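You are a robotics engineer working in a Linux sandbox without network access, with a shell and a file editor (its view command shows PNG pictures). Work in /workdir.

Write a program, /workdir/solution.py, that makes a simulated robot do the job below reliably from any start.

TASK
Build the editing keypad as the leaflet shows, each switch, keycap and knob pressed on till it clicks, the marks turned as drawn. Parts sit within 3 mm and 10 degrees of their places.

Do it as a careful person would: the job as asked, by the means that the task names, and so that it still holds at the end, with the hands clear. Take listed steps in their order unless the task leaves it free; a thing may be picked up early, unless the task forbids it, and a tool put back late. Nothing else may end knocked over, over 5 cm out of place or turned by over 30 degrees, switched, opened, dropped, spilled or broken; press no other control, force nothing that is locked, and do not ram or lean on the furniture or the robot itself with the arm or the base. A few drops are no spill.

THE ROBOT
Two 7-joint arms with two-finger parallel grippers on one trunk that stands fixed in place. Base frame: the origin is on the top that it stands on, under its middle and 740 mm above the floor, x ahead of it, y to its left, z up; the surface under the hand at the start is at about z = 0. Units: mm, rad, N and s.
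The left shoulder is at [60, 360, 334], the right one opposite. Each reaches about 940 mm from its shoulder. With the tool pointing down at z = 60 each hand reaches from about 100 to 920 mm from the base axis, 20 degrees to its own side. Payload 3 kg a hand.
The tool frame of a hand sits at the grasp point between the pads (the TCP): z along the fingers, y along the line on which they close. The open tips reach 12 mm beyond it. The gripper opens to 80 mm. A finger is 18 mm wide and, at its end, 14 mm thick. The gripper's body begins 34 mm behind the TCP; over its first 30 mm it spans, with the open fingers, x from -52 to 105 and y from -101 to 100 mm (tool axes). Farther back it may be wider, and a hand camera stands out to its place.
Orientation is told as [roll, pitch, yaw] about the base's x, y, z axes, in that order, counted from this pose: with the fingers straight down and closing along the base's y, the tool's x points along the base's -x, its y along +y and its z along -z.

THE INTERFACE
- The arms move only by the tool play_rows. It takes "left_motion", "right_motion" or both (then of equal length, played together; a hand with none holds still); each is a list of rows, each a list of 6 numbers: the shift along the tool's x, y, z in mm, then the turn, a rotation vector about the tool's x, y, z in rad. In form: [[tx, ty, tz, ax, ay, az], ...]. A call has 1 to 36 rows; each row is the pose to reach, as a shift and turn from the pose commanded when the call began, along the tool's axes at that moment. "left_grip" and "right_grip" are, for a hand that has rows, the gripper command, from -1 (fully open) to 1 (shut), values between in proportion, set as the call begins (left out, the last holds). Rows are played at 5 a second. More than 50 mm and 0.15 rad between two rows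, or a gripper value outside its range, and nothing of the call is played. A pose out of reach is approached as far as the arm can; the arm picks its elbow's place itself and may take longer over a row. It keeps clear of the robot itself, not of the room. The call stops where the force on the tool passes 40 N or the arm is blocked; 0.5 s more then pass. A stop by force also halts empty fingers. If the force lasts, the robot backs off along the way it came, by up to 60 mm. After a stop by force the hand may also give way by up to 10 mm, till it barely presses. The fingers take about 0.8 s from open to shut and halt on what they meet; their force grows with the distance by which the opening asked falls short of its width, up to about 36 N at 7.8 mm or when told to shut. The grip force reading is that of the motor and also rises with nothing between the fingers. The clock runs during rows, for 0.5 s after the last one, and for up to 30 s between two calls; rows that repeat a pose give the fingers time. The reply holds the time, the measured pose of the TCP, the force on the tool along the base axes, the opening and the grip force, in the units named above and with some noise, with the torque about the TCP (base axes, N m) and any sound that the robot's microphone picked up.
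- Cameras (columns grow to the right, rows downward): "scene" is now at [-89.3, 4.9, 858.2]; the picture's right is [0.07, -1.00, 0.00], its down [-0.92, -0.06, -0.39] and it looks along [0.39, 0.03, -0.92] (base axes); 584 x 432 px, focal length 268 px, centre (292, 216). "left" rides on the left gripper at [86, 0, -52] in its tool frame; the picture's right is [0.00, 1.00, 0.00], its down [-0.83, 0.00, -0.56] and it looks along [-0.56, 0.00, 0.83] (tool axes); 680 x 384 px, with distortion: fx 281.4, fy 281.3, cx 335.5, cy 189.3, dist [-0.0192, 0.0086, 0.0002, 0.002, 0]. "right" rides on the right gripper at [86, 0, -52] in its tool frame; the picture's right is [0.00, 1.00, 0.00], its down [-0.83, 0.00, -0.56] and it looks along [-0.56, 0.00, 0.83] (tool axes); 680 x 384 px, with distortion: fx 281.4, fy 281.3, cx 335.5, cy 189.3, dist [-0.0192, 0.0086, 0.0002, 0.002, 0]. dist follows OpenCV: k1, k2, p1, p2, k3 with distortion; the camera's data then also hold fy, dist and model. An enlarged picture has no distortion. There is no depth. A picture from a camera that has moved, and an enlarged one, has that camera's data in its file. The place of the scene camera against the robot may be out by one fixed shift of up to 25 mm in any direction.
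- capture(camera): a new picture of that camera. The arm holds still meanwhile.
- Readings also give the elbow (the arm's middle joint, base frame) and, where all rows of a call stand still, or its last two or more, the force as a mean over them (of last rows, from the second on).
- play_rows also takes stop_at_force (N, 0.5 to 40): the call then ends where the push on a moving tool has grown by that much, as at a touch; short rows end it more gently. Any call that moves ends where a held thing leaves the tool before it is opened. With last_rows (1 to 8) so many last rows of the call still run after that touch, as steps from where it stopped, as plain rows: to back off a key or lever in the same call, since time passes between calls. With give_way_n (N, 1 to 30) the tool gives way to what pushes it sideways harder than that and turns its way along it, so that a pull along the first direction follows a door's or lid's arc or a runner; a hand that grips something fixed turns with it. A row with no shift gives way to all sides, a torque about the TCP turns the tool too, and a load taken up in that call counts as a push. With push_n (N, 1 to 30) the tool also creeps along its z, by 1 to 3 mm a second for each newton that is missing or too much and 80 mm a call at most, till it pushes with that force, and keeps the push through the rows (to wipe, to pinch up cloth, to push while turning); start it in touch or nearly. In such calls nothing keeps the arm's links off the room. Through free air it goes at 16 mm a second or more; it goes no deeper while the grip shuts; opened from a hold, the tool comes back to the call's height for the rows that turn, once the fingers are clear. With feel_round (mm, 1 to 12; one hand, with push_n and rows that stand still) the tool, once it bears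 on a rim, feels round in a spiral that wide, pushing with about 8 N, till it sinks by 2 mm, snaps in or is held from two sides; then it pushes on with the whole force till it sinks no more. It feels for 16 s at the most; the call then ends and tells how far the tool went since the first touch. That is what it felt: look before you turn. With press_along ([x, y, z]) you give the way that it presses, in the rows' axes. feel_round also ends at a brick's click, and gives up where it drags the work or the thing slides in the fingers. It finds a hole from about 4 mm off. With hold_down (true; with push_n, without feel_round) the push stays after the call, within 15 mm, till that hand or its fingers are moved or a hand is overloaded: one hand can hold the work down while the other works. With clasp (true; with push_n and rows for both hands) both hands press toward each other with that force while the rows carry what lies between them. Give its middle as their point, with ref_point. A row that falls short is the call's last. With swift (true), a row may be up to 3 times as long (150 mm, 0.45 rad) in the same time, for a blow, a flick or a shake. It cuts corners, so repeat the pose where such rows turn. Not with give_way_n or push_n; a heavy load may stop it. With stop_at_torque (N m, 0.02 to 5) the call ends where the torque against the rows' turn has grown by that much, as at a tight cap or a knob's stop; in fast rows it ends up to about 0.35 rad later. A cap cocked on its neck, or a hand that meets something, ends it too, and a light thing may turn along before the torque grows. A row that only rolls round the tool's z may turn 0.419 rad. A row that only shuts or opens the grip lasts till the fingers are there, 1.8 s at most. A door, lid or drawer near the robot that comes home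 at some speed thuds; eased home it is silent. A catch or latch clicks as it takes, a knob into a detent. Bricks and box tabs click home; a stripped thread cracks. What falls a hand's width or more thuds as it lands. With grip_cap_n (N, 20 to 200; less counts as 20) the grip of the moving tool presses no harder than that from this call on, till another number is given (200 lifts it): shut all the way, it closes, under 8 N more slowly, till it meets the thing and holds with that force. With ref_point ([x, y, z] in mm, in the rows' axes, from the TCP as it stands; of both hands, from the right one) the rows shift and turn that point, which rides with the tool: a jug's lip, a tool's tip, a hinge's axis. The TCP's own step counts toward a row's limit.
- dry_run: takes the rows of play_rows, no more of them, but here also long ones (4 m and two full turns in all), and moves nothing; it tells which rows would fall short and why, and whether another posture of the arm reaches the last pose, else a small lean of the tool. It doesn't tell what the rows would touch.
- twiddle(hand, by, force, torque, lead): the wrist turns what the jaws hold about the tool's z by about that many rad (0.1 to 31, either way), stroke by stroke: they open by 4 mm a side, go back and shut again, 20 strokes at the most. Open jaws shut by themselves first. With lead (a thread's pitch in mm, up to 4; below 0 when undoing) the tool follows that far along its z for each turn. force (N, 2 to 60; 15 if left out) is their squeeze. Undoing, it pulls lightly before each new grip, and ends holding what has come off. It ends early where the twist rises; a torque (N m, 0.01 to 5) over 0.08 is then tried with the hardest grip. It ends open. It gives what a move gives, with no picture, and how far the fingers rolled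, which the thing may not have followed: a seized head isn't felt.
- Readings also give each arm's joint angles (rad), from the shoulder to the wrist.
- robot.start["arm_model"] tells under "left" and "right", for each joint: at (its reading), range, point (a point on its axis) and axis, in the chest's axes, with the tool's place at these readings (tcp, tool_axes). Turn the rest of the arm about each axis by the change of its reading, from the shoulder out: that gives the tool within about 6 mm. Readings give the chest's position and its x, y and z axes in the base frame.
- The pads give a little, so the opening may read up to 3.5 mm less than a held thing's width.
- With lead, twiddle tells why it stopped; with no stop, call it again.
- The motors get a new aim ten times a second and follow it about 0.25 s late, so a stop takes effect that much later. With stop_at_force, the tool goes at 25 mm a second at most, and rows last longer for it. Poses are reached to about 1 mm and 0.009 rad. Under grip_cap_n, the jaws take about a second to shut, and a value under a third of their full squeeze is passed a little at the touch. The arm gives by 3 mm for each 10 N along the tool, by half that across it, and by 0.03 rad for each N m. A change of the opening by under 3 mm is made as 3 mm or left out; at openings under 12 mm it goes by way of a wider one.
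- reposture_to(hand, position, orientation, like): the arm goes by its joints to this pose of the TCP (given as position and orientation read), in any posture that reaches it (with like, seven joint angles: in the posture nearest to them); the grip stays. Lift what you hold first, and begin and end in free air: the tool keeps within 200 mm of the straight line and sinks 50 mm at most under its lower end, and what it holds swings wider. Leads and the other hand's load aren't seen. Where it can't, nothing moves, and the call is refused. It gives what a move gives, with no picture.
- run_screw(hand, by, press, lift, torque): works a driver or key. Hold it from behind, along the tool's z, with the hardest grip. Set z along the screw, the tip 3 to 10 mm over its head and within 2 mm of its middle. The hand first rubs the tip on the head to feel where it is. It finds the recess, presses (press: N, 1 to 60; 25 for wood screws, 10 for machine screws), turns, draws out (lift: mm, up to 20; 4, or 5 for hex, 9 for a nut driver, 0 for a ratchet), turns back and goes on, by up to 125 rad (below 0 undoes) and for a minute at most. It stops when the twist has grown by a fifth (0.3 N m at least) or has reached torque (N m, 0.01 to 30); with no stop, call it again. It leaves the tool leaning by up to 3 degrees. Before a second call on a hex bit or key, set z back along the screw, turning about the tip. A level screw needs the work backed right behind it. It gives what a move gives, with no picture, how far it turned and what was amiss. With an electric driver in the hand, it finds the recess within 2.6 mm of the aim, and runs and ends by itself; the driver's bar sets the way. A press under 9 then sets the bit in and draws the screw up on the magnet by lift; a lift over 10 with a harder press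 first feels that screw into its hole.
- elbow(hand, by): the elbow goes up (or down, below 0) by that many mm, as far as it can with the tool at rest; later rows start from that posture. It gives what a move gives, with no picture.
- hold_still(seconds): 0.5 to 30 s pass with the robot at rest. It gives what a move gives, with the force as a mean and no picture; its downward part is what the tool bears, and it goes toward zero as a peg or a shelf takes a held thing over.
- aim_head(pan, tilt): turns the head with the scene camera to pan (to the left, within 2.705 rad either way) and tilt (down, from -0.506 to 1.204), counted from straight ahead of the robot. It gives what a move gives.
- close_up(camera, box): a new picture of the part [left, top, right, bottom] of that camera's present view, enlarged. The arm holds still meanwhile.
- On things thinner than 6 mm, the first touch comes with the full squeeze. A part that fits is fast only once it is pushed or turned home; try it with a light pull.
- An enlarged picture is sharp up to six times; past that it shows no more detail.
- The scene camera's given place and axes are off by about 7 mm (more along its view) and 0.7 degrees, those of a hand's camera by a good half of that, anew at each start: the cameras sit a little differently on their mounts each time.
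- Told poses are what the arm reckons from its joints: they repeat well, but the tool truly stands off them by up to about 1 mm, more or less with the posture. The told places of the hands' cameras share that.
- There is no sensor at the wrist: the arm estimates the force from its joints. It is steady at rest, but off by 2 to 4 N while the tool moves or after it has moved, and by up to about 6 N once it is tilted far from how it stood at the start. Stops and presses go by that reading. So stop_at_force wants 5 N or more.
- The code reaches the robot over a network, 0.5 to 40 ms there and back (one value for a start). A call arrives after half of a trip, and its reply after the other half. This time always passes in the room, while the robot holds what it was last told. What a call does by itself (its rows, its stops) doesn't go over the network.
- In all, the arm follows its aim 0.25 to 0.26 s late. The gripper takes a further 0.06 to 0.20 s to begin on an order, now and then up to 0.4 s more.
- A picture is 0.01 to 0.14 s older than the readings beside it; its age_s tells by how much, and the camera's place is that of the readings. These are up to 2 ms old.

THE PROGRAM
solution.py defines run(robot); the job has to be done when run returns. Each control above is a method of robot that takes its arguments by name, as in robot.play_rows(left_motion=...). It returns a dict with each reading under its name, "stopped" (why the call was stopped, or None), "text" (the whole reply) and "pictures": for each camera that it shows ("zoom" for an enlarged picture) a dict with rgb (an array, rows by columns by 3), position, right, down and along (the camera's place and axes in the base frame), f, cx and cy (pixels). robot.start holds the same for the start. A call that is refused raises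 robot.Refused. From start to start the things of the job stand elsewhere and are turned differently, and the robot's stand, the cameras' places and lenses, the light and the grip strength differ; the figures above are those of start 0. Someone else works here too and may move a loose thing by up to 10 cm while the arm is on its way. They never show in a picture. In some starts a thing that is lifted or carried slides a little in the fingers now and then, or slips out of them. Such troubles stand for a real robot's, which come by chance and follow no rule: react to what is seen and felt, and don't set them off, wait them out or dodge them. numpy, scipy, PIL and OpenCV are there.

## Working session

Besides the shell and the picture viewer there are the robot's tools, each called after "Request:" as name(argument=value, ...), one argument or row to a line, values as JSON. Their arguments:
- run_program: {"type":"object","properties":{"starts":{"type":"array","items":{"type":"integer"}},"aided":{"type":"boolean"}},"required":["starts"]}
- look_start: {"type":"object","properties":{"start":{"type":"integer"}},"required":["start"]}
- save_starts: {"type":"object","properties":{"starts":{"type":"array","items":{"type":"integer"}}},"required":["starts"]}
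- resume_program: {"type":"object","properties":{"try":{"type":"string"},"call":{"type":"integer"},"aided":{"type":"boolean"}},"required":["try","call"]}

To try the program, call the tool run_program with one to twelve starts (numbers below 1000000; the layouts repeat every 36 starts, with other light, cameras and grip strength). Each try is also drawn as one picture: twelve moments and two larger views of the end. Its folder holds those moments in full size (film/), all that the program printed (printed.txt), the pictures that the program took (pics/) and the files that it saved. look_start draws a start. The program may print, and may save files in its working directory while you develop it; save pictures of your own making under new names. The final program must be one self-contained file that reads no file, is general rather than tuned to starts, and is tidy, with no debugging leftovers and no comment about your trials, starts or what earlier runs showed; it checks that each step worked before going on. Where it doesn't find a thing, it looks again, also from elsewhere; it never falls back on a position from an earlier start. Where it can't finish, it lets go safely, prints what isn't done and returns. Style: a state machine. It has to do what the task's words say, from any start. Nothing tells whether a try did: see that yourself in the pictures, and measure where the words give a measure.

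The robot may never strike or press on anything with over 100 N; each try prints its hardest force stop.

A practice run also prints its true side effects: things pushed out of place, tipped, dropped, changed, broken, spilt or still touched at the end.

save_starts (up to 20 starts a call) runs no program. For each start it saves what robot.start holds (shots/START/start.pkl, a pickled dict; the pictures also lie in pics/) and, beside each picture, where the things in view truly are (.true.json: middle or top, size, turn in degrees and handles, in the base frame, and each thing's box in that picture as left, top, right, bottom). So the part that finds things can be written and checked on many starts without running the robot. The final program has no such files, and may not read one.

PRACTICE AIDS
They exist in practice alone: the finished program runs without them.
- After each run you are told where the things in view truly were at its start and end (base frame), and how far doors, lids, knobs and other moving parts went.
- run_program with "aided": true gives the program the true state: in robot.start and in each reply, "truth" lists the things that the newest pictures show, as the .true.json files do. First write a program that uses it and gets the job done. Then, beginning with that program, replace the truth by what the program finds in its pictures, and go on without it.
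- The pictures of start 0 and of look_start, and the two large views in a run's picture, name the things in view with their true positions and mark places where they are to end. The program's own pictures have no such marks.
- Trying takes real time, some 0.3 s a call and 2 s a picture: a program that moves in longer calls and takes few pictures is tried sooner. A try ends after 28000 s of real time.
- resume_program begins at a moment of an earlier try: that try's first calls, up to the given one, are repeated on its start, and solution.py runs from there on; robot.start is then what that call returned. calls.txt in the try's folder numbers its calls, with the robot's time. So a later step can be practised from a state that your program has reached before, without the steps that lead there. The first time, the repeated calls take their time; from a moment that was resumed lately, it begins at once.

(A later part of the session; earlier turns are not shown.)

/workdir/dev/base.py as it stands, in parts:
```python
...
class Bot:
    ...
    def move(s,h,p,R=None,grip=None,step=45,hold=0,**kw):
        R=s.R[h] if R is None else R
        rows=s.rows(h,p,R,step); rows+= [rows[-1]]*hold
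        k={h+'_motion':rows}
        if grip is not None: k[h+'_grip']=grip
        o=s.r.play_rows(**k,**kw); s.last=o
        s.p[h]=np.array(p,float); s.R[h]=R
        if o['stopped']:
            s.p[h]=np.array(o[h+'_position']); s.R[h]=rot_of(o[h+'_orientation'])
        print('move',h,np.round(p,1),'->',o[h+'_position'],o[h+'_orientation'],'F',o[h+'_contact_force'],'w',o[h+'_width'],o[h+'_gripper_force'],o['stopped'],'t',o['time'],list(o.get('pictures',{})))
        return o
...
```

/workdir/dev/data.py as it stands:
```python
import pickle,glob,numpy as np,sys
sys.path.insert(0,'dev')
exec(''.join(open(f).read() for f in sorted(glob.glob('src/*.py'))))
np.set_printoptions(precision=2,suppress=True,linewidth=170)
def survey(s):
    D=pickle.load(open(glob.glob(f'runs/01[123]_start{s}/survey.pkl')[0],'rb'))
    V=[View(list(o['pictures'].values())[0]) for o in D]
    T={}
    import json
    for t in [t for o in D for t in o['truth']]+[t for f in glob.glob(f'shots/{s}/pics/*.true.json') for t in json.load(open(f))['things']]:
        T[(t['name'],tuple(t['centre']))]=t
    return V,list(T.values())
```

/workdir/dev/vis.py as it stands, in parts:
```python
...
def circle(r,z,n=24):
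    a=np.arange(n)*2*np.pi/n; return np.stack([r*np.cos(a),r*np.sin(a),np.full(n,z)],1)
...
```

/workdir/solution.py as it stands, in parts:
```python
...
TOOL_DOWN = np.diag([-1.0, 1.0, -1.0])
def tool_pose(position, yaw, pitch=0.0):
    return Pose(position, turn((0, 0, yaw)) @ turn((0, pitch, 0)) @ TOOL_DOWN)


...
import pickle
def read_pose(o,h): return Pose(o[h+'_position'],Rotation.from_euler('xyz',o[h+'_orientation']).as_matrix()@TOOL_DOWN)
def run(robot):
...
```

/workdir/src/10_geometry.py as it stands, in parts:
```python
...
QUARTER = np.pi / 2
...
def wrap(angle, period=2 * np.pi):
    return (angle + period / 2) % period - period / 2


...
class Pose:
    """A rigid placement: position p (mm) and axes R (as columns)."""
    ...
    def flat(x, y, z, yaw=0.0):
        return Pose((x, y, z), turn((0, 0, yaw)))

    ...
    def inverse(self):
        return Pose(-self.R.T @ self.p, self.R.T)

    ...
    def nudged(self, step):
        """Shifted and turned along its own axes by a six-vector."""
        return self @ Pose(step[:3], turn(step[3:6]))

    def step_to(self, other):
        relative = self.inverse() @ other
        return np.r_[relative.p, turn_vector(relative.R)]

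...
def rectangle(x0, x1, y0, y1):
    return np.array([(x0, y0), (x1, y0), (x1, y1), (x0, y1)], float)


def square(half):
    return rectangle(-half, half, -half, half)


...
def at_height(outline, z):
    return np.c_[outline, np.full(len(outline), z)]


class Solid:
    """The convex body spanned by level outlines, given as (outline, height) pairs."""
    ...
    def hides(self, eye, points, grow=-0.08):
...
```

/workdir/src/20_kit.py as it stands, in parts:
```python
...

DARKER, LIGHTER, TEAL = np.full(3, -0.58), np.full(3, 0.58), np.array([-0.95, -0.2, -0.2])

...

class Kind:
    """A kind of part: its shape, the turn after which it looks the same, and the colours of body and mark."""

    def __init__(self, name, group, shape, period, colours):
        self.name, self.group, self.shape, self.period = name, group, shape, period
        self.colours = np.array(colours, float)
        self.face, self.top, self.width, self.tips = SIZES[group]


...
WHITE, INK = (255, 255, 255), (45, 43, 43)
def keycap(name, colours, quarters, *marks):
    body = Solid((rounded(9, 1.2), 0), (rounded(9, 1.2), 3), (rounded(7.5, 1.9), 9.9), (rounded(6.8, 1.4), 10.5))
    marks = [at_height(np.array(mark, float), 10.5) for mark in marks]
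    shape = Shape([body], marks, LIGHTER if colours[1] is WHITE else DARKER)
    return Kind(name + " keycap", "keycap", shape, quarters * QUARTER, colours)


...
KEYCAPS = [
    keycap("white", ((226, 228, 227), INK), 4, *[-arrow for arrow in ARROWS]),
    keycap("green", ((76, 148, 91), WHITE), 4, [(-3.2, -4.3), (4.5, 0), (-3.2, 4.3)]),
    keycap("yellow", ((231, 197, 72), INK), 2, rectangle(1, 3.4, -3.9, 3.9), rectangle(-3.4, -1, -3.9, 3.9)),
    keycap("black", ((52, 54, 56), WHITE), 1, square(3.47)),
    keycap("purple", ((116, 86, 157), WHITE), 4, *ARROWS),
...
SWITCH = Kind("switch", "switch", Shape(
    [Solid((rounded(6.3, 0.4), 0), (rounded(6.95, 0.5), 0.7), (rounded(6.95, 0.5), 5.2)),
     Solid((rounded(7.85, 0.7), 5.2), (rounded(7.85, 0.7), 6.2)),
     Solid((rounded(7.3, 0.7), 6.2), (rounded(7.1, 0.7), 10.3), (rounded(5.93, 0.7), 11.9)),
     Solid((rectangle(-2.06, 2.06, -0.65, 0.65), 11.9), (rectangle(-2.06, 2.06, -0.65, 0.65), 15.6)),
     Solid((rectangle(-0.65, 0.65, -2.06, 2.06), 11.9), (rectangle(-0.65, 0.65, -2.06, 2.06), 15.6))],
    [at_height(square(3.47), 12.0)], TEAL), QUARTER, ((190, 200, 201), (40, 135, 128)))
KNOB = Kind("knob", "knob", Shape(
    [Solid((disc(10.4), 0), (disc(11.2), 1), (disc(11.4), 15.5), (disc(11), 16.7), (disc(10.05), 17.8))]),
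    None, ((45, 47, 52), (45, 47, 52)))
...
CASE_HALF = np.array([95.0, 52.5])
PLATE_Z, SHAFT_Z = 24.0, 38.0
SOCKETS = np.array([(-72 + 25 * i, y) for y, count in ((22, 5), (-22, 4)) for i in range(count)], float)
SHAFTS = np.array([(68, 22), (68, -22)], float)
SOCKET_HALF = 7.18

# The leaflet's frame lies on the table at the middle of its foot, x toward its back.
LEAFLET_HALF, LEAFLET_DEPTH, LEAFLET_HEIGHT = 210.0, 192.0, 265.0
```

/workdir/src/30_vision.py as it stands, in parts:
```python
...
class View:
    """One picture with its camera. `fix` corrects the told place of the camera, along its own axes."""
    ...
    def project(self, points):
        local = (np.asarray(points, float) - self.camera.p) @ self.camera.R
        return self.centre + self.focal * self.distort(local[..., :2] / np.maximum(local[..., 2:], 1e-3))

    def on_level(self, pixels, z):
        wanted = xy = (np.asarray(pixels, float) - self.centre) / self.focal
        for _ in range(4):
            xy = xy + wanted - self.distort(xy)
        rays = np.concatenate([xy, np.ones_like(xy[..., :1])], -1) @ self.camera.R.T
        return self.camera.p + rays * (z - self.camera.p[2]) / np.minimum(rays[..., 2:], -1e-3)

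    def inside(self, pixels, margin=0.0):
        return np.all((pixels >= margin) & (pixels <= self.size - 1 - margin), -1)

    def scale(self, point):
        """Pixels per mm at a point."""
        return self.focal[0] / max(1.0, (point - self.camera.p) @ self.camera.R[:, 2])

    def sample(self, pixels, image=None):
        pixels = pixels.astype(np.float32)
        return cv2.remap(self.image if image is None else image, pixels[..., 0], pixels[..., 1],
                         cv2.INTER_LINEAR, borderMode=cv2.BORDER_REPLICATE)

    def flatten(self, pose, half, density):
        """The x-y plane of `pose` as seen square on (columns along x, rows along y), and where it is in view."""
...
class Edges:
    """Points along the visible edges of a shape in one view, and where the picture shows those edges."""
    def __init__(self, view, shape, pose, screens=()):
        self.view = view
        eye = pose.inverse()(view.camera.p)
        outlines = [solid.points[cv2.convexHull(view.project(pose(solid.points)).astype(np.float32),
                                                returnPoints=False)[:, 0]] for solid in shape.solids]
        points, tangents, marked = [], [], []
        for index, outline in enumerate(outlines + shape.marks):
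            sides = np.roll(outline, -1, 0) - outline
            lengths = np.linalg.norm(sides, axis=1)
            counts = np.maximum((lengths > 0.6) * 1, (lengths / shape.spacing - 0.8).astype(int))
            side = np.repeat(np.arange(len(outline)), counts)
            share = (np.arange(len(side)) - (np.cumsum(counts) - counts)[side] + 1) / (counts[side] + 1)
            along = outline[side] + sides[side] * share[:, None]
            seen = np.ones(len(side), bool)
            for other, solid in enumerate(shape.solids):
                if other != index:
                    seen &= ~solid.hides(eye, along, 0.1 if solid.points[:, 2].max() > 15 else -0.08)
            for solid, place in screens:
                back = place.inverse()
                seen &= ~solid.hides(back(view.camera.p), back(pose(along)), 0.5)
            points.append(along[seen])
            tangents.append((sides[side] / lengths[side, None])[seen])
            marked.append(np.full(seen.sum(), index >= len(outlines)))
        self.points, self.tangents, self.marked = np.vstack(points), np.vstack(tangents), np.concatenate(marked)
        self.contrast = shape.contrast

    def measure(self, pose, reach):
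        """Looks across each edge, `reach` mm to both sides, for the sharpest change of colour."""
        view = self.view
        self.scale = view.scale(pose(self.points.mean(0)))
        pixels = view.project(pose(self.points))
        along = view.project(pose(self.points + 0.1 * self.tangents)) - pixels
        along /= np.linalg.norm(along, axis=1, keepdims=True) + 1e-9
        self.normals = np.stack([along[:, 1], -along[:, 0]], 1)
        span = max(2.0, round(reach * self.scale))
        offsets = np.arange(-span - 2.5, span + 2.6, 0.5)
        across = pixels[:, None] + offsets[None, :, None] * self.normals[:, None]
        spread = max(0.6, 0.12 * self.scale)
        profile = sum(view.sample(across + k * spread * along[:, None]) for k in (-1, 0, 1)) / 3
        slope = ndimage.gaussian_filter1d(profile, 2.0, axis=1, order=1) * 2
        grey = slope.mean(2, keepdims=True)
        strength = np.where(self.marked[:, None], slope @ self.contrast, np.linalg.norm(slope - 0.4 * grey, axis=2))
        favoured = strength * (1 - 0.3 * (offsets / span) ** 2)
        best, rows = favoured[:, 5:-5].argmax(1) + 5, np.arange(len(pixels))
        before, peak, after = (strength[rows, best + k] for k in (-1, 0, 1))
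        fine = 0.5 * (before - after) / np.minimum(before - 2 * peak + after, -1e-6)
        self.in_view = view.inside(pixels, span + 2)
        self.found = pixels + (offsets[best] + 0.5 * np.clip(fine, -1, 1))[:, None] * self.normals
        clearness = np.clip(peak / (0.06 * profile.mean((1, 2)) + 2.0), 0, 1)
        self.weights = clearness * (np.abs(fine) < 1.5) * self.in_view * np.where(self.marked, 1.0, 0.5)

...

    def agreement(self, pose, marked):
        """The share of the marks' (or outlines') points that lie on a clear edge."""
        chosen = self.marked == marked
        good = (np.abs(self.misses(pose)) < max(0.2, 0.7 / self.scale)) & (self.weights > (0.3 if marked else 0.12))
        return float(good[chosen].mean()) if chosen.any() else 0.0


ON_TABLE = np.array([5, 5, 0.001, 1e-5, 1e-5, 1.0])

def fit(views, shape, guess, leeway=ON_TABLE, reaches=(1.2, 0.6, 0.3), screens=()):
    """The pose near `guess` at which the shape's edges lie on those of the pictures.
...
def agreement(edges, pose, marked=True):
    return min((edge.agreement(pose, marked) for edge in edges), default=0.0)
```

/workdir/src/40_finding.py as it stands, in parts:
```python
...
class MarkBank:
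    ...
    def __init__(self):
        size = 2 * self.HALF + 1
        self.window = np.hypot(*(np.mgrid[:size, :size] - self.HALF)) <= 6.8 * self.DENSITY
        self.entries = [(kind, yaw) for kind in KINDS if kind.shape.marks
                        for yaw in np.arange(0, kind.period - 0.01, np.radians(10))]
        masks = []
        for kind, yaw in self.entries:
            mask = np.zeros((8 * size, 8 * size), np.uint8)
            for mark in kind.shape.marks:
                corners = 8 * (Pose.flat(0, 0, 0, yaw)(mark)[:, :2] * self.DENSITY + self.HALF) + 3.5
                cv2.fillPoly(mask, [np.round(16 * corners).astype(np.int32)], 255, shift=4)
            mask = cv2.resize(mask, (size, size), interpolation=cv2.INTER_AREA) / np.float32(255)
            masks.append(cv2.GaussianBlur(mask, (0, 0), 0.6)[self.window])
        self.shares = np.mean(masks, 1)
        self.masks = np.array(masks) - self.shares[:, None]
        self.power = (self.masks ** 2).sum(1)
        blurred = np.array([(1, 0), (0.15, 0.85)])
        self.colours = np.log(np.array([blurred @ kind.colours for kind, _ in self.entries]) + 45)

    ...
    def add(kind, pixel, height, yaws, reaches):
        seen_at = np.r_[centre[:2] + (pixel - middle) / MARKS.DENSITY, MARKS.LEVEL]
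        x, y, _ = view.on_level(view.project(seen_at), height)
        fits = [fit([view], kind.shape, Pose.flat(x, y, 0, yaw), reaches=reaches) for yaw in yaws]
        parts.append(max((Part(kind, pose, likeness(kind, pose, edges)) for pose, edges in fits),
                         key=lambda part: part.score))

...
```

View /tmp/m2.png

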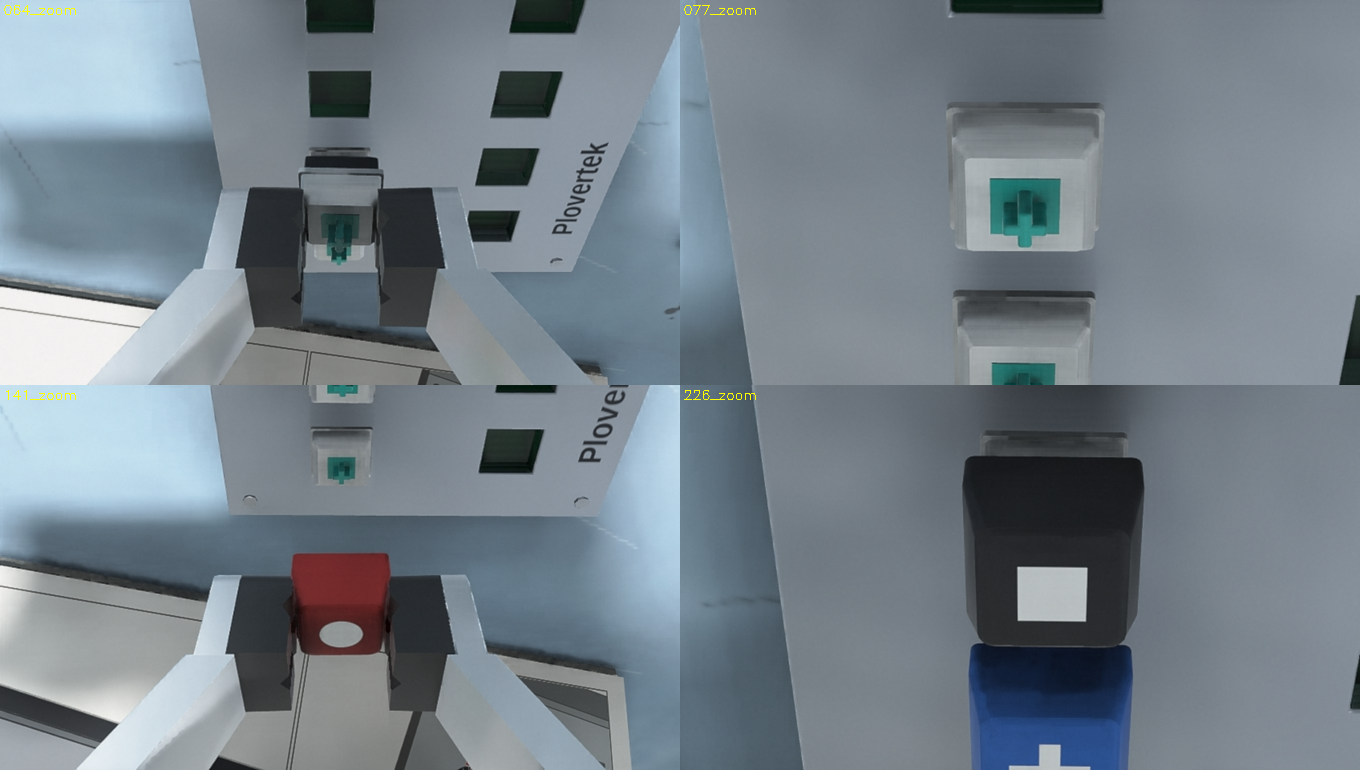

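```bash
cd /workdir && python - <<'E'
s=open('src/20_kit.py').read()
a=s.index('DARKER, LIGHTER'); b=s.index('class Kind')
s=s[:a]+'''DARKER, LIGHTER, TEALER, ANY = np.full(3, -0.58), np.full(3, 0.58), np.array([-0.95, -0.2, -0.2]), np.zeros(3)


class Shape:
    """What a camera sees of a thing: convex solids; flat marks, each a counter-clockwise outline with
    the way the colour changes on entering it; and covers, solids that only hide what lies behind them."""

    def __init__(self, solids=(), marks=(), covers=(), spacing=0.5):
        self.solids, self.marks, self.covers, self.spacing = list(solids), list(marks), list(covers), spacing


'''+s[b:]
s=s.replace('''    marks = [at_height(np.array(mark, float), 10.5) for mark in marks]
    shape = Shape([body], marks, LIGHTER if colours[1] is WHITE else DARKER)
''','''    contrast = LIGHTER if colours[1] is WHITE else DARKER
    shape = Shape([body], [(at_height(np.array(mark, float), 10.5), contrast) for mark in marks])
''')
s=s.replace("[at_height(square(3.47), 12.0)], TEAL), QUARTER","[(at_height(square(3.47), 12.0), TEALER)]), QUARTER")
a=s.index("# The leaflet's frame")
s=s[:a]+'''

class Slot:
    """The place of one part on the case. `rim` and `seat` are the heights of the part's underside
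    when it first meets what it goes on, and when it has clicked home."""

    def __init__(self, name, kind, spot, rim, seat):
        self.name, self.kind, self.rim, self.home = name, kind, rim, Pose((*spot, seat))
        half = kind.width / 2 - 0.3
        self.cover = Solid((square(half) + spot, PLATE_Z), (square(half - 1.5) + spot, seat + kind.face - 0.6))
        self.filled = False


def make_slots():
    """The leaflet's steps: all switches, then all keycaps, then the knobs."""
    return ([Slot(f"switch {i + 1}", SWITCH, spot, PLATE_Z, 18.8) for i, spot in enumerate(SOCKETS)]
            + [Slot(kind.name, kind, spot, 34.4, 30.4) for kind, spot in zip(KEYCAPS, SOCKETS)]
            + [Slot(f"knob {i + 1}", KNOB, spot, SHAFT_Z, 27.0) for i, spot in enumerate(SHAFTS)])


def case_shape(slots):
    """The case with the parts that are on it so far."""
    marks = [(at_height(rectangle(-CASE_HALF[0], CASE_HALF[0], -CASE_HALF[1], CASE_HALF[1]), PLATE_Z), ANY)]
    for spot, switch, cap in zip(SOCKETS, slots, slots[len(SOCKETS):]):
        top = cap if cap.filled else switch
        if top.filled:
            marks += [(top.home(outline), contrast) for outline, contrast in top.kind.shape.marks]
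        else:
            marks.append((at_height(square(SOCKET_HALF) + spot, PLATE_Z), DARKER))
    return Shape([], marks, [slot.cover for slot in slots if slot.filled], spacing=1.2)


# The leaflet's frame lies on the table at the middle of its foot, x toward its back.
LEAFLET_HALF, LEAFLET_DEPTH, LEAFLET_HEIGHT = 210.0, 192.0, 265.0
LEAFLET = Shape([], [(np.array([(0, LEAFLET_HALF, 0), (0, -LEAFLET_HALF, 0), (LEAFLET_DEPTH, -LEAFLET_HALF, LEAFLET_HEIGHT),
                                (LEAFLET_DEPTH, LEAFLET_HALF, LEAFLET_HEIGHT)]), LIGHTER)], spacing=8.0)


'''
open('src/20_kit.py','w').write(s)

s=open('src/30_vision.py').read()
a=s.index("        points, tangents, marked = [], [], []"); b=s.index("    def measure(")
s=s[:a]+'''        points, tangents, contrasts, owners = [], [], [], []
        for index, (outline, contrast) in enumerate([(outline, ANY) for outline in outlines] + shape.marks):
            sides = np.roll(outline, -1, 0) - outline
            lengths = np.linalg.norm(sides, axis=1)
            counts = np.maximum((lengths > 0.6) * 1, (lengths / shape.spacing - 0.8).astype(int))
            side = np.repeat(np.arange(len(outline)), counts)
            share = (np.arange(len(side)) - (np.cumsum(counts) - counts)[side] + 1) / (counts[side] + 1)
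            points.append(outline[side] + sides[side] * share[:, None])
            tangents.append(sides[side] / lengths[side, None])
            contrasts += [contrast] * len(side)
            owners += [index] * len(side)
        points = np.vstack(points)
        seen = (pose(points) - view.camera.p) @ view.camera.R[:, 2] > 20
        for index, solid in enumerate(shape.solids):
            seen &= ~solid.hides(eye, points, 0.1 if solid.points[:, 2].max() > 15 else -0.08) | np.equal(owners, index)
        for solid in shape.covers:
            seen &= ~solid.hides(eye, points)
        for solid, place in screens:
            back = place.inverse()
            seen &= ~solid.hides(back(view.camera.p), back(pose(points)), 0.5)
        self.points, self.tangents, self.contrasts = points[seen], np.vstack(tangents)[seen], np.array(contrasts)[seen]
        self.marked = self.contrasts.any(1)

'''+s[b:]
s=s.replace("strength = np.where(self.marked[:, None], slope @ self.contrast, np.linalg.norm(slope - 0.4 * grey, axis=2))",
"strength = np.where(self.marked[:, None], (slope * self.contrasts[:, None]).sum(2),\n                            np.linalg.norm(slope - 0.4 * grey, axis=2))")
a=s.index("    def agreement(self"); b=s.index("ON_TABLE")
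s=s[:a]+'''    def agreement(self, pose, marked):
        """The share of the marks' (or outlines') points in view that lie on a clear edge."""
        chosen = (self.marked == marked) & self.in_view
        good = (np.abs(self.misses(pose)) < max(0.25, 0.7 / self.scale)) & (self.weights > (0.3 if marked else 0.12))
        return float(good[chosen].sum() / max(chosen.sum(), 12))


'''+s[b:]
s=s.replace("self.scale = view.scale(pose(self.points.mean(0)))\n        pixels = view.project(pose(self.points))",
"pixels = view.project(pose(self.points))\n        self.scale = view.scale(pose(np.average(self.points, 0, view.inside(pixels) + 1e-6)))")
open('src/30_vision.py','w').write(s)

s=open('src/40_finding.py').read()
s=s.replace("for mark in kind.shape.marks:\n                corners = 8 * (Pose.flat(0, 0, 0, yaw)(mark)","for outline, _ in kind.shape.marks:\n                corners = 8 * (Pose.flat(0, 0, 0, yaw)(outline)")
s+='''

def find_leaflet(view):
    """The pose of the leaflet: the board whose foot and lower sides best part white paper from its surroundings."""
    slope = np.array([LEAFLET_DEPTH, 0, LEAFLET_HEIGHT]) / np.hypot(LEAFLET_DEPTH, LEAFLET_HEIGHT)
    foot = [np.array([0, y, 0]) for y in np.linspace(-200, 200, 15)]
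    sides = [up * slope + (0, side * LEAFLET_HALF, 0) for side in (-1, 1) for up in np.linspace(10, 130, 7)]
    inward = 6 * np.array([slope] * len(foot) + [(0, -np.sign(point[1]), 0) for point in sides])
    white = np.log(cv2.GaussianBlur(view.image.min(2), (0, 0), 0.7) + 10)
    places = np.mgrid[280:720:6, -300:500:8, 0:1].reshape(3, -1).T
    best = (0.1, None)
    for yaw in np.radians(np.arange(-12, 13, 2.0)):
        inner, outer = (view.sample(view.project(places[:, None] + Pose.flat(0, 0, 0, yaw)(foot + sides + k * inward)),
                                    white) for k in (1, -1))
        scores = np.clip(inner - outer, -0.1, 0.3).mean(1)
        if scores.max() > best[0]:
            best = (scores.max(), Pose.flat(*places[scores.argmax()], yaw))
    if best[1] is None:
        return None
    return fit([view], LEAFLET, best[1], np.array([10, 10, 1e-3, 1e-5, 1e-5, 0.05]), (8, 5))[0]


def guess_case(view, centre, half, count=3):
    """Likely poses of the case: where the picture is busy at its rim and slots, and plain between them."""
    density, margin = 0.6, 125
    image, seen = view.flatten(Pose((*centre[:2], PLATE_Z + 2)), np.add(half, margin), density)
    logs = cv2.GaussianBlur(np.log(image + 25), (0, 0), 1.0)
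    slope = np.sqrt(sum(cv2.Sobel(logs, -1, *way, scale=0.125) ** 2 for way in ((1, 0), (0, 1))).sum(2))
    busy = np.where(seen, np.clip(slope / 0.06, 0.2, 1), 0.4).astype(np.float32)
    size = round(margin * density)
    grid = np.stack([*np.meshgrid(*[np.arange(-size, size + 1) / density] * 2), np.zeros((2 * size + 1,) * 2)], -1)
    rim = (np.abs(grid[..., :2]) - CASE_HALF).max(2)
    slot = np.minimum(np.abs(grid[..., None, :2] - SOCKETS).max(3).min(2) - 9.5,
                      np.linalg.norm(grid[..., None, :2] - SHAFTS, axis=3).min(2) - 7)
    pattern = np.zeros(rim.shape, np.float32)
    for area, weight in ((np.abs(rim) < 2.5, 1), (slot < 0, 1.5), ((rim < -5) & (slot > 2), -2.5)):
        pattern[area] = weight / area.sum()
    guesses = []
    for degrees in range(0, 360, 3):
        turned = cv2.warpAffine(pattern, cv2.getRotationMatrix2D((size, size), -degrees, 1), pattern.shape)
        scores = cv2.matchTemplate(busy, turned, cv2.TM_CCORR)
        _, score, _, at = cv2.minMaxLoc(scores)
        x, y = centre[:2] + (at - (np.array(scores.shape[::-1]) - 1) / 2) / density
        guesses.append((score, Pose.flat(x, y, 0, np.radians(degrees))))
    kept = []
    for _, pose in sorted(guesses, key=lambda guess: -guess[0]):
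        if all(np.linalg.norm(pose.p - other.p) > 20 or abs(wrap(pose.yaw - other.yaw)) > 0.3 for other in kept):
            kept.append(pose)
    return kept[:count]


def fit_case(view, shape, guesses, screens=(), height=1.0):
    """The best fit of the case from these guesses, or None if the picture bears none of them out.
    `height` is how far off the view's idea of the table's height may be."""
    best = (0.0, None)
    for guess in guesses:
        pose, _ = fit([view], shape, guess, np.array([8, 8, height, 1e-5, 1e-5, 0.05]), (5, 2.5, 1.2), screens)
        pose, edges = fit([view], shape, pose, np.array([2, 2, height, 5e-4, 5e-4, 0.02]), (0.8, 0.5), screens)
        score = min(agreement(edges, pose), 1.3 * agreement(edges, pose, False) + 0.1)
        best = max(best, (score, pose), key=lambda entry: entry[0])
        if score > 0.8:
            break
    fit_case.score = best[0]
    return best[1] if best[0] > 0.55 else None


def calibrate(views, shape, case, leeway, screens=()):
    """Refines together the views' common camera fix and the case's pose. `leeway` is how far the six
    coordinates of the one, then the other, may be off. The views' cameras are corrected in place."""
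    fix = views[0].told.step_to(views[0].camera)
    state = np.r_[fix, np.zeros(6)]
    for reach in (4, 2, 1, 0.6):
        placed = case.nudged(state[6:])
        edges = [Edges(view, shape, placed, screen) for view, screen in zip(views, screens or [()] * len(views))]
        for edge in edges:
            edge.measure(placed, reach)

        def misses(trial):
            for view in views:
                view.camera = view.told.nudged(trial[:6])
            return np.concatenate([np.sqrt(edge.weights) * edge.misses(case.nudged(trial[6:])) for edge in edges]
                                  + [trial / leeway * 3])

        count = sum(len(edge.points) for edge in edges)

        def robust(trial):
            miss = misses(trial)
            miss[:count] /= (1 + (2 * miss[:count] / reach) ** 2) ** 0.4
            return miss

        state = least_squares(robust, state, x_scale=leeway, max_nfev=12).x
        misses(state)
    return state[:6], case.nudged(state[6:])
'''
open('src/40_finding.py','w').write(s)
E
cat > /tmp/a.py <<'E'
exec(open('dev/data.py').read())
import time
sh=case_shape(make_slots())
for s in range(20):
    V,T=survey(s); t0=time.time()
    c=[t for t in T if t['name']=='keypad case'][0]; C=Pose.flat(*c['centre'][:2],0,np.radians(c['yaw']))
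    G=guess_case(V[0],np.array([270,100]),(230,380)); t1=time.time()
    g=G[0]; v=max(V[1:-1],key=lambda v:v.inside(v.project(g(sh.marks[0][0]))).sum()+v.inside(v.project(g(at_height(SOCKETS,24)))).sum())
    f=fit_case(v,sh,G,height=20); t2=time.time()
    L=find_leaflet(V[0]); t3=time.time()
    l=[t for t in T if t['name']=='leaflet']
    le=None
    if l and f is not None:
        LT=Pose.flat(*l[0]['centre'][:2],0,np.radians(l[0]['yaw']+90))@Pose((-96,0,0))
        fix,_=calibrate([v],sh,f,np.r_[[1e-3]*3,[1e-5]*3,1e-3,1e-3,1e-3,1e-5,1e-5,1e-5])
        v.camera=C@f.inverse()@v.told
        fix,_=calibrate([v],sh,C,np.r_[[20]*3,[.012]*3,1e-3,1e-3,1e-3,1e-5,1e-5,1e-5])
        V[0].camera=V[0].told@(V[0].told.inverse()@v.camera@v.told.inverse()@V[0].told)
        le=LT.step_to(find_leaflet(V[0]))[[0,1,5]]*[1,1,57.3]
    print(s,f'{t1-t0:.1f} {t2-t1:.1f} {t3-t2:.1f}',C.step_to(g)[[0,1,5]]*[1,1,57.3],None if f is None else C.step_to(f)[[0,1,2,5]]*[1,1,1,57.3],round(fit_case.score,2),'leaflet',le)
E
python /tmp/a.py
```

```text
0 0.4 0.0 0.4 [-3.74 18.26 -0.  ] [-3.35 17.18  1.87 -0.7 ] 0.85 leaflet [2.12 5.14 0.04]
1 0.4 0.1 0.3 [-11.59  19.71   2.  ] [-12.63  21.77  -5.93   0.54] 0.59 leaflet [ 2.23  1.76 -0.41]
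2 0.3 0.1 0.3 [  7.2  -12.19  -2.  ] [ 10.89 -17.64  -8.72  -0.51] 0.56 leaflet [2.1  4.4  0.55]
3 0.3 0.1 0.3 [13.54 11.53  1.  ] [  3.87   7.49 -19.04   0.25] 0.61 leaflet [ 1.5  -2.32  0.42]
4 0.4 0.1 0.3 [  0.08 -20.69  -0.  ] None 0.54 leaflet None
5 0.4 0.0 0.3 [-19.65   8.69   0.  ] [-18.28   7.65   3.5   -0.  ] 0.95 leaflet [ 1.86 -4.7   0.31]
6 0.3 0.1 0.3 [11.67 -1.67 -0.  ] [10.59 -0.76 -1.02  0.42] 0.58 leaflet [3.59 6.58 0.43]
7 0.3 0.0 0.3 [-6.38 19.35  1.  ] [-6.3  18.74  0.56 -0.18] 0.85 leaflet [ 2.92 -0.37 -0.9 ]
8 0.3 0.1 0.3 [-1.45 -1.7  -1.  ] [ 0.25 -2.1  -6.25 -0.48] 0.56 leaflet [3.9  3.06 0.35]
9 0.4 0.1 0.3 [ -2.46 -18.02   0.  ] None 0.46 leaflet None
10 0.3 0.0 0.3 [ -8.33 -18.33  -0.  ] [ -8.61 -17.56   1.02  -0.02] 0.91 leaflet [1.26 2.62 0.42]
11 0.3 0.1 0.3 [ -8.34 -18.97  -1.  ] None 0.49 leaflet None
12 0.4 0.0 0.3 [-12.31 -12.58  -0.  ] [-12.3  -13.46   3.55   1.27] 0.86 leaflet [ 4.08 -1.96 -0.72]
13 0.3 0.1 0.2 [ 7.49  2.99 -2.  ] [  6.33   7.81 -10.39  -0.7 ] 0.61 leaflet [1.07 2.02 0.51]
14 0.3 0.1 0.3 [27.99 -4.59  0.  ] [ 18.58  -5.48 -16.37  -0.16] 0.67 leaflet [ 2.47 -4.03  0.38]
15 0.3 0.1 0.3 [ 3.32 -9.81  0.  ] [  0.41  -4.41 -12.43   0.65] 0.66 leaflet [1.93 3.39 0.31]
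16 0.3 0.0 0.3 [ -2.68 -19.16   0.  ] [ -2.74 -20.08   1.15   0.81] 0.82 leaflet None
17 0.3 0.0 0.3 [ -6.28 -22.95   2.  ] [ -8.79 -17.5  -13.89   0.65] 0.89 leaflet [2.19 5.23 0.13]
18 0.3 0.1 0.3 [ 7.43 -4.21  0.  ] [ 12.53  -3.41 -10.42   0.48] 0.7 leaflet [2.03 6.55 0.66]
19 0.3 0.1 0.3 [ 1.14 17.68  1.  ] [-0.5  20.3  -3.48  0.13] 0.57 leaflet [ 2.24 -0.83 -0.25]
```

```bash
cd /workdir && cat > /tmp/a.py <<'E'
exec(open('dev/data.py').read())
sh=case_shape(make_slots())
def sides(e,p):
    m=e.misses(p); P=e.points; o=~e.marked&(e.weights>.1)
    out=[np.median(m[o&(abs(P[:,k]-s*CASE_HALF[k])<.01)]) for k in (0,1) for s in(1,-1)]
    return np.array(out+[np.median(m[e.marked&(e.weights>.3)])])
import warnings; warnings.simplefilter('ignore')
for s in (0,1,2,4,9,11,19):
    V,T=survey(s)
    g=guess_case(V[0],np.array([270,100]),(230,380))[0]; v=max(V[1:-1],key=lambda v:v.inside(v.project(g(sh.marks[0][0]))).sum()+v.inside(v.project(g(at_height(SOCKETS,24)))).sum())
    p,e=fit([v],sh,g,np.array([20,20,20,.012,.012,.05]),(5,2.5,1.5,1,1))
    print(s,round(agreement(e,p),2),round(agreement(e,p,False),2),p.p[2].round(1),sides(e[0],p),e[0].in_view.mean().round(2))
D=pickle.load(open('runs/005_start0/cal.pkl','rb'))[:26]
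V=[View(list(o['pictures'].values())[0]) for o in D]; V=[v for v in V if v.dist is not None]
import time; t=time.time()
c=fit_case(V[0],sh,guess_case(V[0],np.array([335,165]),(40,40)),height=4); print(c.p,c.yaw,fit_case.score)
fix,c=calibrate(V,sh,c,np.r_[[4]*3,[.008]*3,5,5,1,1e-5,1e-5,.02]); print(fix*[1,1,1,1e3,1e3,1e3],c.p,c.yaw,time.time()-t)
for v in V:
    p,e=fit([v],sh,c,np.array([2,2,1,5e-4,5e-4,.02]),(1.5,.8,.5)); print(v.camera.p.round(),c.step_to(p)[:3],round(agreement(e,p),2),round(agreement(e,p,False),2),sides(e[0],p))
E
python /tmp/a.py
```

```text
0 1.0 0.67 1.4 [-0.    0.02  0.35 -0.61  0.01] 1.0
1 1.0 0.6 -6.0 [  nan -0.13  0.9  -0.46  0.07] 0.77
2 0.98 0.61 -8.4 [-0.03  0.05  1.07 -0.27  0.09] 1.0
4 0.88 0.93 -2.2 [-0.06 -0.01  0.07  0.04  0.08] 1.0
9 0.92 0.89 -5.7 [-0.19   nan  0.18  0.08  0.03] 0.89
11 1.0 0.31 7.0 [-0.02  0.12  0.99 -0.74  0.04] 1.0
19 0.82 0.97 -1.5 [-0.11 -0.04  0.05  0.03  0.03] 1.0Traceback (most recent call last):
  File "/tmp/a.py", line 16, in <module>
    c=fit_case(V[0],sh,guess_case(V[0],np.array([335,165]),(40,40)),height=4); print(c.p,c.yaw,fit_case.score)
                                                                                     ^^^
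AttributeError: 'NoneType' object has no attribute 'p'
```

```bash
cd /workdir && cat > /tmp/a.py <<'E'
exec(open('dev/data.py').read())
sh=case_shape(make_slots())
import warnings; warnings.simplefilter('ignore')
D=pickle.load(open('runs/005_start0/cal.pkl','rb'))[:26]
V=[View(list(o['pictures'].values())[0]) for o in D]; V=[v for v in V if v.dist is not None]
import time; t=time.time()
g=guess_case(V[0],np.array([335,165]),(40,40))[0]; print(g.p,np.degrees(g.yaw),V[0].camera.p)
holes=Shape([],sh.marks[1:],spacing=1.2)
fix,c=calibrate(V,holes,g,np.r_[[4]*3,[.008]*3,5,5,1,1e-5,1e-5,.02]); print(fix*[1,1,1,1e3,1e3,1e3],c.p,c.yaw,time.time()-t)
R=[]
for v in V:
    p,e=fit([v],holes,c,np.array([2,2,1,5e-4,5e-4,.02]),(1.5,.8,.5)); a=agreement(e,p)
    e=Edges(v,sh,p); e.measure(p,2.0)
    q=p.inverse()(v.on_level(e.found,p.p[2]+24)); P=e.points; o=~e.marked&(e.weights>.1)
    print(v.camera.p.round(),c.step_to(p)[:3],round(a,2),np.array([np.median(q[o&(abs(P[:,k]-s*CASE_HALF[k])<.01),k]) for k in (0,1) for s in(1,-1)]))
    R.append([[np.median(q[e.marked&(e.weights>.3)&(abs(P[:,k]-S[k]-s*SOCKET_HALF)<.01)&(abs(P[:,:2]-S).max(1)<8),k]) for k in (0,1) for s in(1,-1)] for S in SOCKETS])
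print(np.nanmedian(R,0))
E
python /tmp/a.py
```

```text
[331.67 163.33   0.  ] -165.00000000000003 [248.5 164.6 202.5]
[-0.08  2.3   1.32 -3.12  4.87 -1.08] [335.5  165.72   0.32] -2.883955495378274 0.8134987354278564
[251. 165. 203.] [0.1  0.02 0.33] 1.0 [ 94.49 -95.1   53.5  -51.37]
[276. 164. 143.] [0.1  0.04 0.32] 1.0 [   nan -95.14  53.42 -51.4 ]
[284. 112. 163.] [ 0.24 -0.01  0.39] 1.0 [ 94.44 -95.05  53.36 -51.44]
[338.  91. 163.] [0.23 0.03 0.29] 1.0 [ 94.35 -94.98  53.64 -51.47]
[338.  70. 205.] [-0.11  0.3   0.33] 1.0 [ 94.43 -94.99  53.42 -51.49]
[250. 147. 211.] [ 0.46 -0.16  0.6 ] 1.0 [ 94.48 -94.97  53.34 -51.28]
[284. 217. 162.] [-0.02  0.01 -0.09] 1.0 [ 94.62 -95.06  53.3  -51.47]
[338. 238. 162.] [ 0.03 -0.   -0.2 ] 1.0 [ 94.68 -94.98  53.4  -51.21]
[337. 223. 123.] [-0.    0.1   0.03] 1.0 [ 94.6  -95.    53.25 -51.07]
[390. 215. 163.] [-0.01 -0.06 -0.21] 1.0 [ 94.51 -94.92  53.43 -51.03]
[409. 175. 162.] [ 0.06  0.2  -0.22] 1.0 [ 94.53    nan  53.38 -51.43]
[329. 248. 223.] [-0.   -0.03 -0.01] 1.0 [ 94.59 -94.92  53.56 -51.31]
[240. 164. 135.] [ 0.31 -0.03  0.16] 1.0 [   nan -95.28  53.28 -51.42]
[[-64.9  -79.19  29.09  14.88]
 [-39.86 -54.17  29.09  14.87]
 [-14.89 -29.14  29.1   14.86]
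 [ 10.15  -4.14  29.09  14.87]
 [ 35.2   20.86  29.17  14.82]
 [-64.92 -79.19 -14.87 -29.12]
 [-39.9  -54.17 -14.86 -29.14]
 [-14.88 -29.13 -14.84 -29.15]
 [ 10.19  -4.13 -14.82 -29.16]]
```

```bash
cd /workdir && sed -i 's/^CASE_HALF = .*/CASE_HALF = np.array([94.8, 52.4])/; s/(-72 + 25 \* i, y) for y, count in ((22, 5), (-22, 4))/(-71.75 + 25 * i, y) for y, count in ((21, 5), (-23, 4))/; s/^SHAFTS = .*/SHAFTS = np.array([(68.25, 21), (68.25, -23)])/; s/^SOCKET_HALF = .*/SOCKET_HALF = 7.13/' src/20_kit.py && cat > /tmp/a.py <<'E'
exec(open('dev/data.py').read())
sh=case_shape(make_slots())
D=pickle.load(open('runs/005_start0/cal.pkl','rb'))[:26]
A=[View(list(o['pictures'].values())[0]) for o in D]; V=[v for v in A if v.dist is not None]; Z=[v for v in A if v.dist is None]
g=guess_case(V[0],np.array([335,165]),(40,40))[0]; g=fit_case(V[0],sh,[g],height=4); print(fit_case.score)
for sub in (V,V[:5],V[::3]):
    for v in V: v.camera=v.told
    fix,c=calibrate(sub,sh,g,np.r_[[4]*3,[.008]*3,5,5,1,1e-5,1e-5,.02]); print(fix*[1,1,1,1e3,1e3,1e3],c.p,c.yaw)
ims=[[],[]]
for v in Z:
    v.camera=v.told.nudged(fix); p=fit_case(v,sh,[c])
    if p is None: print('none',fit_case.score); continue
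    for k in (0,1):
        im,ok=v.flatten(p@Pose((*SHAFTS[k],38)),6,10)
        if ok.all():
            im=np.clip(im,0,255).astype(np.uint8).copy(); cv2.circle(im,(60,60),20,(255,0,0),1); cv2.line(im,(55,60),(65,60),(255,0,0)); cv2.line(im,(60,55),(60,65),(255,0,0)); ims[k].append(im)
n=min(11,*map(len,ims)); cv2.imwrite('/tmp/m3.png',np.vstack([np.hstack(i[:n]) for i in ims])[...,::-1])
E
rm -f /tmp/m3.png; python /tmp/a.py
```

```text
1.0
[-0.16  2.49  1.19 -2.68  5.36 -1.52] [335.98 164.8    0.54] -2.8830192201471627
[-0.21  2.31  1.34 -2.81  5.86 -4.66] [335.92 164.69   0.55] -2.8801910635904138
[ 0.12  2.48  1.63 -0.93  3.56  0.37] [335.93 164.85   0.02] -2.886118942875117
none 0.2392857142857143
```

View /tmp/m3.png

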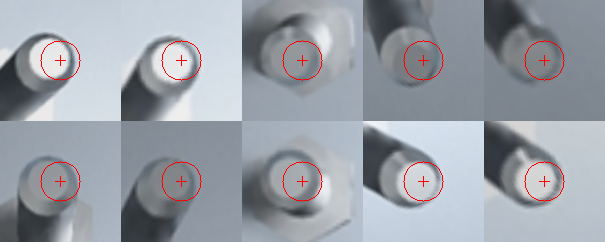

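```bash
cd /workdir && sed -i 's/^SHAFTS = .*/SHAFTS = np.array([(67.25, 21), (67.25, -23)])/' src/20_kit.py && cat > src/50_arms.py <<'E'


# ---------------------------------------------------------------- arms

def stance(position, yaw, pitch=0.0):
    """A pose of the tool as (x, y, z, yaw, pitch)."""
    return np.r_[position, yaw, pitch]


def pose_of(at):
    return tool_pose(at[:3], at[3], at[4])


def at_level(at, z):
    return np.r_[at[:2], z, at[3:]]


def zoom_box(view, points, margin):
    """The part of a camera's view that holds these points with `margin` mm round them."""
    pixels = view.project(points)
    pad = margin * view.scale(np.mean(points, 0))
    low, high = pixels.min(0) - pad, pixels.max(0) + pad
    half = view.size / 2 * np.clip(((high - low) / view.size).max(), 1 / 6, 1)
    middle = np.clip((low + high) / 2, half, view.size - half)
    return [int(round(value)) for value in np.r_[middle - half, middle + half]]


class Arm:
    """One arm with its gripper and camera."""

    def __init__(self, robot, side):
        self.robot, self.side, self.sign = robot, side, 1 if side == "left" else -1
        self.shoulder = np.array(robot.start["arm_model"][side]["point"][0][:2])
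        self.read(robot.start)
        self.aim = self.pose
        self.lens = View(robot.start["pictures"][side])
        self.mount = self.pose.inverse() @ self.lens.told
        self.fix, self.calibrated = np.zeros(6), False
        self.ready = stance((400, 190 * self.sign, 170), 0)
        self.park = stance((330, 560 * self.sign, 240), 0.6 * self.sign)

    def read(self, reply):
        axes = Rotation.from_euler("xyz", reply[self.side + "_orientation"]).as_matrix() @ TOOL_DOWN
        self.pose = Pose(reply[self.side + "_position"], axes)
        self.width, self.elbow = reply[self.side + "_width"], np.array(reply[self.side + "_elbow"])
        self.force = np.array(reply[self.side + "_contact_force"])
        self.stopped, self.clicked = reply["stopped"], "snap" in str(reply.get("heard"))

    @property
    def at(self):
        return stance(self.aim.p, self.aim.yaw, np.arcsin(-self.aim.R[2, 0] * -1))

    def bearing(self, at):
        return np.arctan2(*(at[:2] - self.shoulder)[::-1])

    def wound(self, at):
        """The same stance with its yaw counted within the range of the wrist."""
        middle = self.bearing(at) - self.sign * QUARTER / 2
        return np.r_[at[:3], middle + wrap(at[3] - middle), at[4]]

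    def trace(self, path, step, swing):
        """Stances along the path from where the arm is, no more than `step` mm and `swing` rad apart."""
        here, trace = self.wound(self.at), []
        for there in map(self.wound, path):
            if np.linalg.norm(there[:2] - here[:2]) < 30 and abs(wrap(there[3] - here[3])) < 0.3:
                there[3] = here[3] + wrap(there[3] - here[3])
            count = max(1, int(np.ceil(max(np.linalg.norm((there - here)[:3]) / step,
                                           np.linalg.norm((there - here)[3:]) / swing))))
            trace += list(np.linspace(here, there, count + 1)[1:])
            here = there
        return trace

    def rows(self, trace):
        return {self.side + "_motion": [self.aim.step_to(pose_of(at)).tolist() for at in trace]}

    def trouble(self, path):
        """What keeps the arm from following the path, or None."""
        try:
            return self.robot.dry_run(**self.rows(self.trace(path, 150, 0.7))).get(self.side + " hand would fall short")
        except self.robot.Refused as refusal:
            return str(refusal)

    def move(self, *path, opening=None, step=45.0, **options):
        """Follows the path; tells whether the tool got to its end."""
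        trace = self.trace(path, step, 0.135)
        if opening is not None:
            options[self.side + "_grip"] = 1 - opening / 40
        for first in range(0, len(trace), 36):
            piece = trace[first:first + 36]
            self.read(self.robot.play_rows(**self.rows(piece), **options))
            self.aim = pose_of(piece[-1])
            miss = self.aim.step_to(self.pose)
            astray = max(np.linalg.norm(miss[:3]) / 2.5, np.linalg.norm(miss[3:]) / 0.025)
            if self.stopped or astray > 1 or "push_n" in options:
                self.aim = self.pose
            if self.stopped or astray > 3:
                return False
        return True

    def reposture(self, at):
        """Goes to a stance in free air with the elbow up; tells whether that was possible."""
        at = self.wound(at)
        reach, rise = np.linalg.norm(at[:2] - self.shoulder) - 88, at[2] - 127
        span = min(np.hypot(reach, rise), 715)
        lift = np.arctan2(reach, rise) - np.arccos(np.clip((span ** 2 - 47600) / (653 * span), -1, 1)) - 0.255
        bend = np.pi + 0.467 - np.arccos(np.clip((260900 - span ** 2) / 256600, -1, 1))
        like = [-self.sign * self.bearing(at), lift, 0, min(bend, 3), 0, np.pi - lift - bend,
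                self.sign * (at[3] - self.bearing(at))]
        try:
            self.read(self.robot.reposture_to(hand=self.side, position=at[:3].tolist(), like=list(map(float, like)),
                                              orientation=[0.0, float(at[4]), float(wrap(at[3]))]))
        except self.robot.Refused:
            return False
        self.aim = self.pose
        return not self.stopped

    def look(self, points=None, margin=0.0):
        """A picture from the hand's camera, enlarged round `points` if they are given."""
        if points is None:
            return View(self.robot.capture(camera=self.side)["pictures"][self.side], self.fix)
        self.lens.camera = (self.pose @ self.mount).nudged(self.fix)
        box = zoom_box(self.lens, np.array(points), margin)
        return View(self.robot.close_up(camera=self.side, box=box)["pictures"]["zoom"], self.fix)

    def tool_in(self, view):
        return view.told @ self.mount.inverse()
E
python - <<'E'
exec(open('dev/data.py').read())
p=tool_pose((0,0,0),0.7,0.3); print(np.arcsin(p.R[2,0]),p.yaw,p.R[:,2])
E
sed -i 's/np.arcsin(-self.aim.R\[2, 0\] \* -1)/np.arcsin(self.aim.R[2, 0])/' src/50_arms.py
cat > /tmp/exp.py <<'E'


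def run(robot):
    L,R=Arm(robot,'left'),Arm(robot,'right')
    for a in (L,R):
        a.move(np.r_[400,a.at[1:]]); print(a.reposture(a.park),a.elbow,a.pose.p)
    robot.aim_head(pan=0,tilt=1.2); robot.capture(camera='scene')
    spots=[(77,248),(68,164),(110,213),(185,330),(225,330),(168,303),(196,367),(216,380),(59,-219),(33,-184),(36,-117),(5,90),(106,-18),(151,-242),(206,-332),(73,-183),(474,525),(241,450)]
    msgs={}
    for a in (L,R):
        print(a.side,a.reposture(a.ready),a.elbow)
        for P in spots:
            line=''
            for pitch in (0,.35,-.35):
                for y in range(-180,180,30):
                    s=stance((*P,80),np.radians(y),pitch); t=a.trouble([s,at_level(s,15)])
                    line+='#' if t is None else 'p' if 'another posture' in t else '.'
                    if t: msgs[''.join(c for c in t if c.isalpha() or c==' ')[:170]]=t
                line+=' '
                if line.count('#')>3: break
            print(P,line)
        if a is L:
            a.move(stance((330,0,150),1.2),opening=30); robot.close_up(camera='scene',box=[190,110,390,258])
            a.move(stance((330,0,150),-1.9),opening=30); robot.close_up(camera='scene',box=[190,110,390,258]); print(a.elbow)
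            v=R.look()
            R.move(stance((330,-330,260),0),stance((330,-290,190),1.57,-.7)); R.look(); a.move(stance((330,0,150),0),opening=30); R.look()
            a.move(stance((330,0,150),-1.57),opening=30); R.look(); R.move(R.park)
        a.reposture(a.park)
    open('msgs.txt','w').write('\n'.join(msgs.values()))
E
cat src/*.py /tmp/exp.py > solution.py
```

```text
0.3 0.7 [-0.23 -0.19 -0.96]
```

Request:
run_program(
  starts=[0],
)

```text
start 0: the program ran to its end; ended at 86 s after 1234 calls; force stops 0; side effects: none; picture: runs/014_start0/film.png
truly, at the start (base frame, mm): keypad case middle [335.0, 165.0, 19.0], turned -165.0 degrees; green keycap middle [151.0, -242.0, 5.0], turned -49.0 degrees; red keycap middle [329.0, 53.0, 5.0], turned 46.0 degrees; orange keycap middle [167.0, -96.0, 5.0], turned 144.0 degrees; knurled knob middle [382.0, 362.0, 9.0], turned -111.0 degrees; knurled knob middle [232.0, -184.0, 9.0], turned 130.0 degrees; leaflet middle [601.0, 106.0, 133.0], turned -92.0 degrees
truly, at the end (base frame, mm): keypad case middle [335.0, 165.0, 19.0], turned -165.0 degrees; key switch middle [264.0, 43.0, 8.0], turned -21.0 degrees; white keycap middle [189.0, 116.0, 5.0], turned -43.0 degrees; key switch middle [111.0, 41.0, 8.0], turned 113.0 degrees; green keycap middle [151.0, -242.0, 5.0], turned -49.0 degrees; key switch middle [219.0, 35.0, 8.0], turned 57.0 degrees; key switch middle [105.0, 127.0, 8.0], turned -56.0 degrees; black keycap middle [382.0, -91.0, 5.0], turned 94.0 degrees; key switch middle [230.0, 273.0, 8.0], turned -58.0 degrees; purple keycap middle [258.0, -16.0, 5.0], turned 99.0 degrees; red keycap middle [329.0, 53.0, 5.0], turned 46.0 degrees; key switch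 middle [371.0, 290.0, 8.0], turned 124.0 degrees; blue keycap middle [292.0, -79.0, 5.0], turned 65.0 degrees; key switch middle [411.0, 303.0, 8.0], turned -102.0 degrees; pink keycap middle [172.0, 44.0, 5.0], turned -164.0 degrees; orange keycap middle [167.0, -96.0, 5.0], turned 144.0 degrees
True [-14.1 309.  648. ] [329.7 560.  239.9]
True [ -13.  -308.9  647.9] [ 330.1 -560.   239.9]
left True [ 78.1 351.4 660. ]
(77, 248) ............ ............ ............ 
(68, 164) .pp.pp.ppppp .p###p....p. .......p.ppp 
(110, 213) ............ ..p......... ........pppp 
(185, 330) ............ ............ ............ 
(225, 330) pp.........p ....p..p.... pp........pp 
(168, 303) ............ ............ ............ 
(196, 367) ............ ............ p........... 
(216, 380) pp.......... ........p... ppp........p 
(59, -219) ............ ............ ..##........ 
(33, -184) ..###....... ........p... ..###....... 
(36, -117) .........ppp ..#pp##..... ........pppp 
(5, 90) ..ppp.....p. ..........p. ..ppp....... 
(106, -18) p#..#..#..pp ....####.... 
(151, -242) ............ ............ .###........ 
(206, -332) ............ ............ p#.........p 
(73, -183) ..###....... .......#p.p. 
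(474, 525) ############ 
(241, 450) ppppppp.pppp ppp.pp###pp. ppppp.p.p.pp 
[ 93. 266. 645.]
right True [  77.8 -351.   660. ]
(77, 248) ............ ............ ............ 
(68, 164) .pp.pp.##### 
(110, 213) ............ ..p......... ........#### 
(185, 330) ............ ............ ............ 
(225, 330) p..........p ....p..p.... pp........## 
(168, 303) ............ ............ ............ 
(196, 367) ............ ............ ............ 
(216, 380) pp.........p ............ p..........# 
(59, -219) ............ ............ ..pp........ 
(33, -184) ..ppp....... ........p... ..ppp....... 
(36, -117) ..p..p..pppp ..pppp...#.. .....p..pppp 
(5, 90) ..ppp.....p. ..........p. ..ppp....... 
(106, -18) pp.....#..## ....p###.... 
(151, -242) ............ ............ .ppp........ 
(206, -332) ............ ............ pp.........p 
(73, -183) ..ppp....... .......pp.p. .pp.p....... 
(474, 525) ............ ............ ............ 
(241, 450) ............ ............ ..........p.
```

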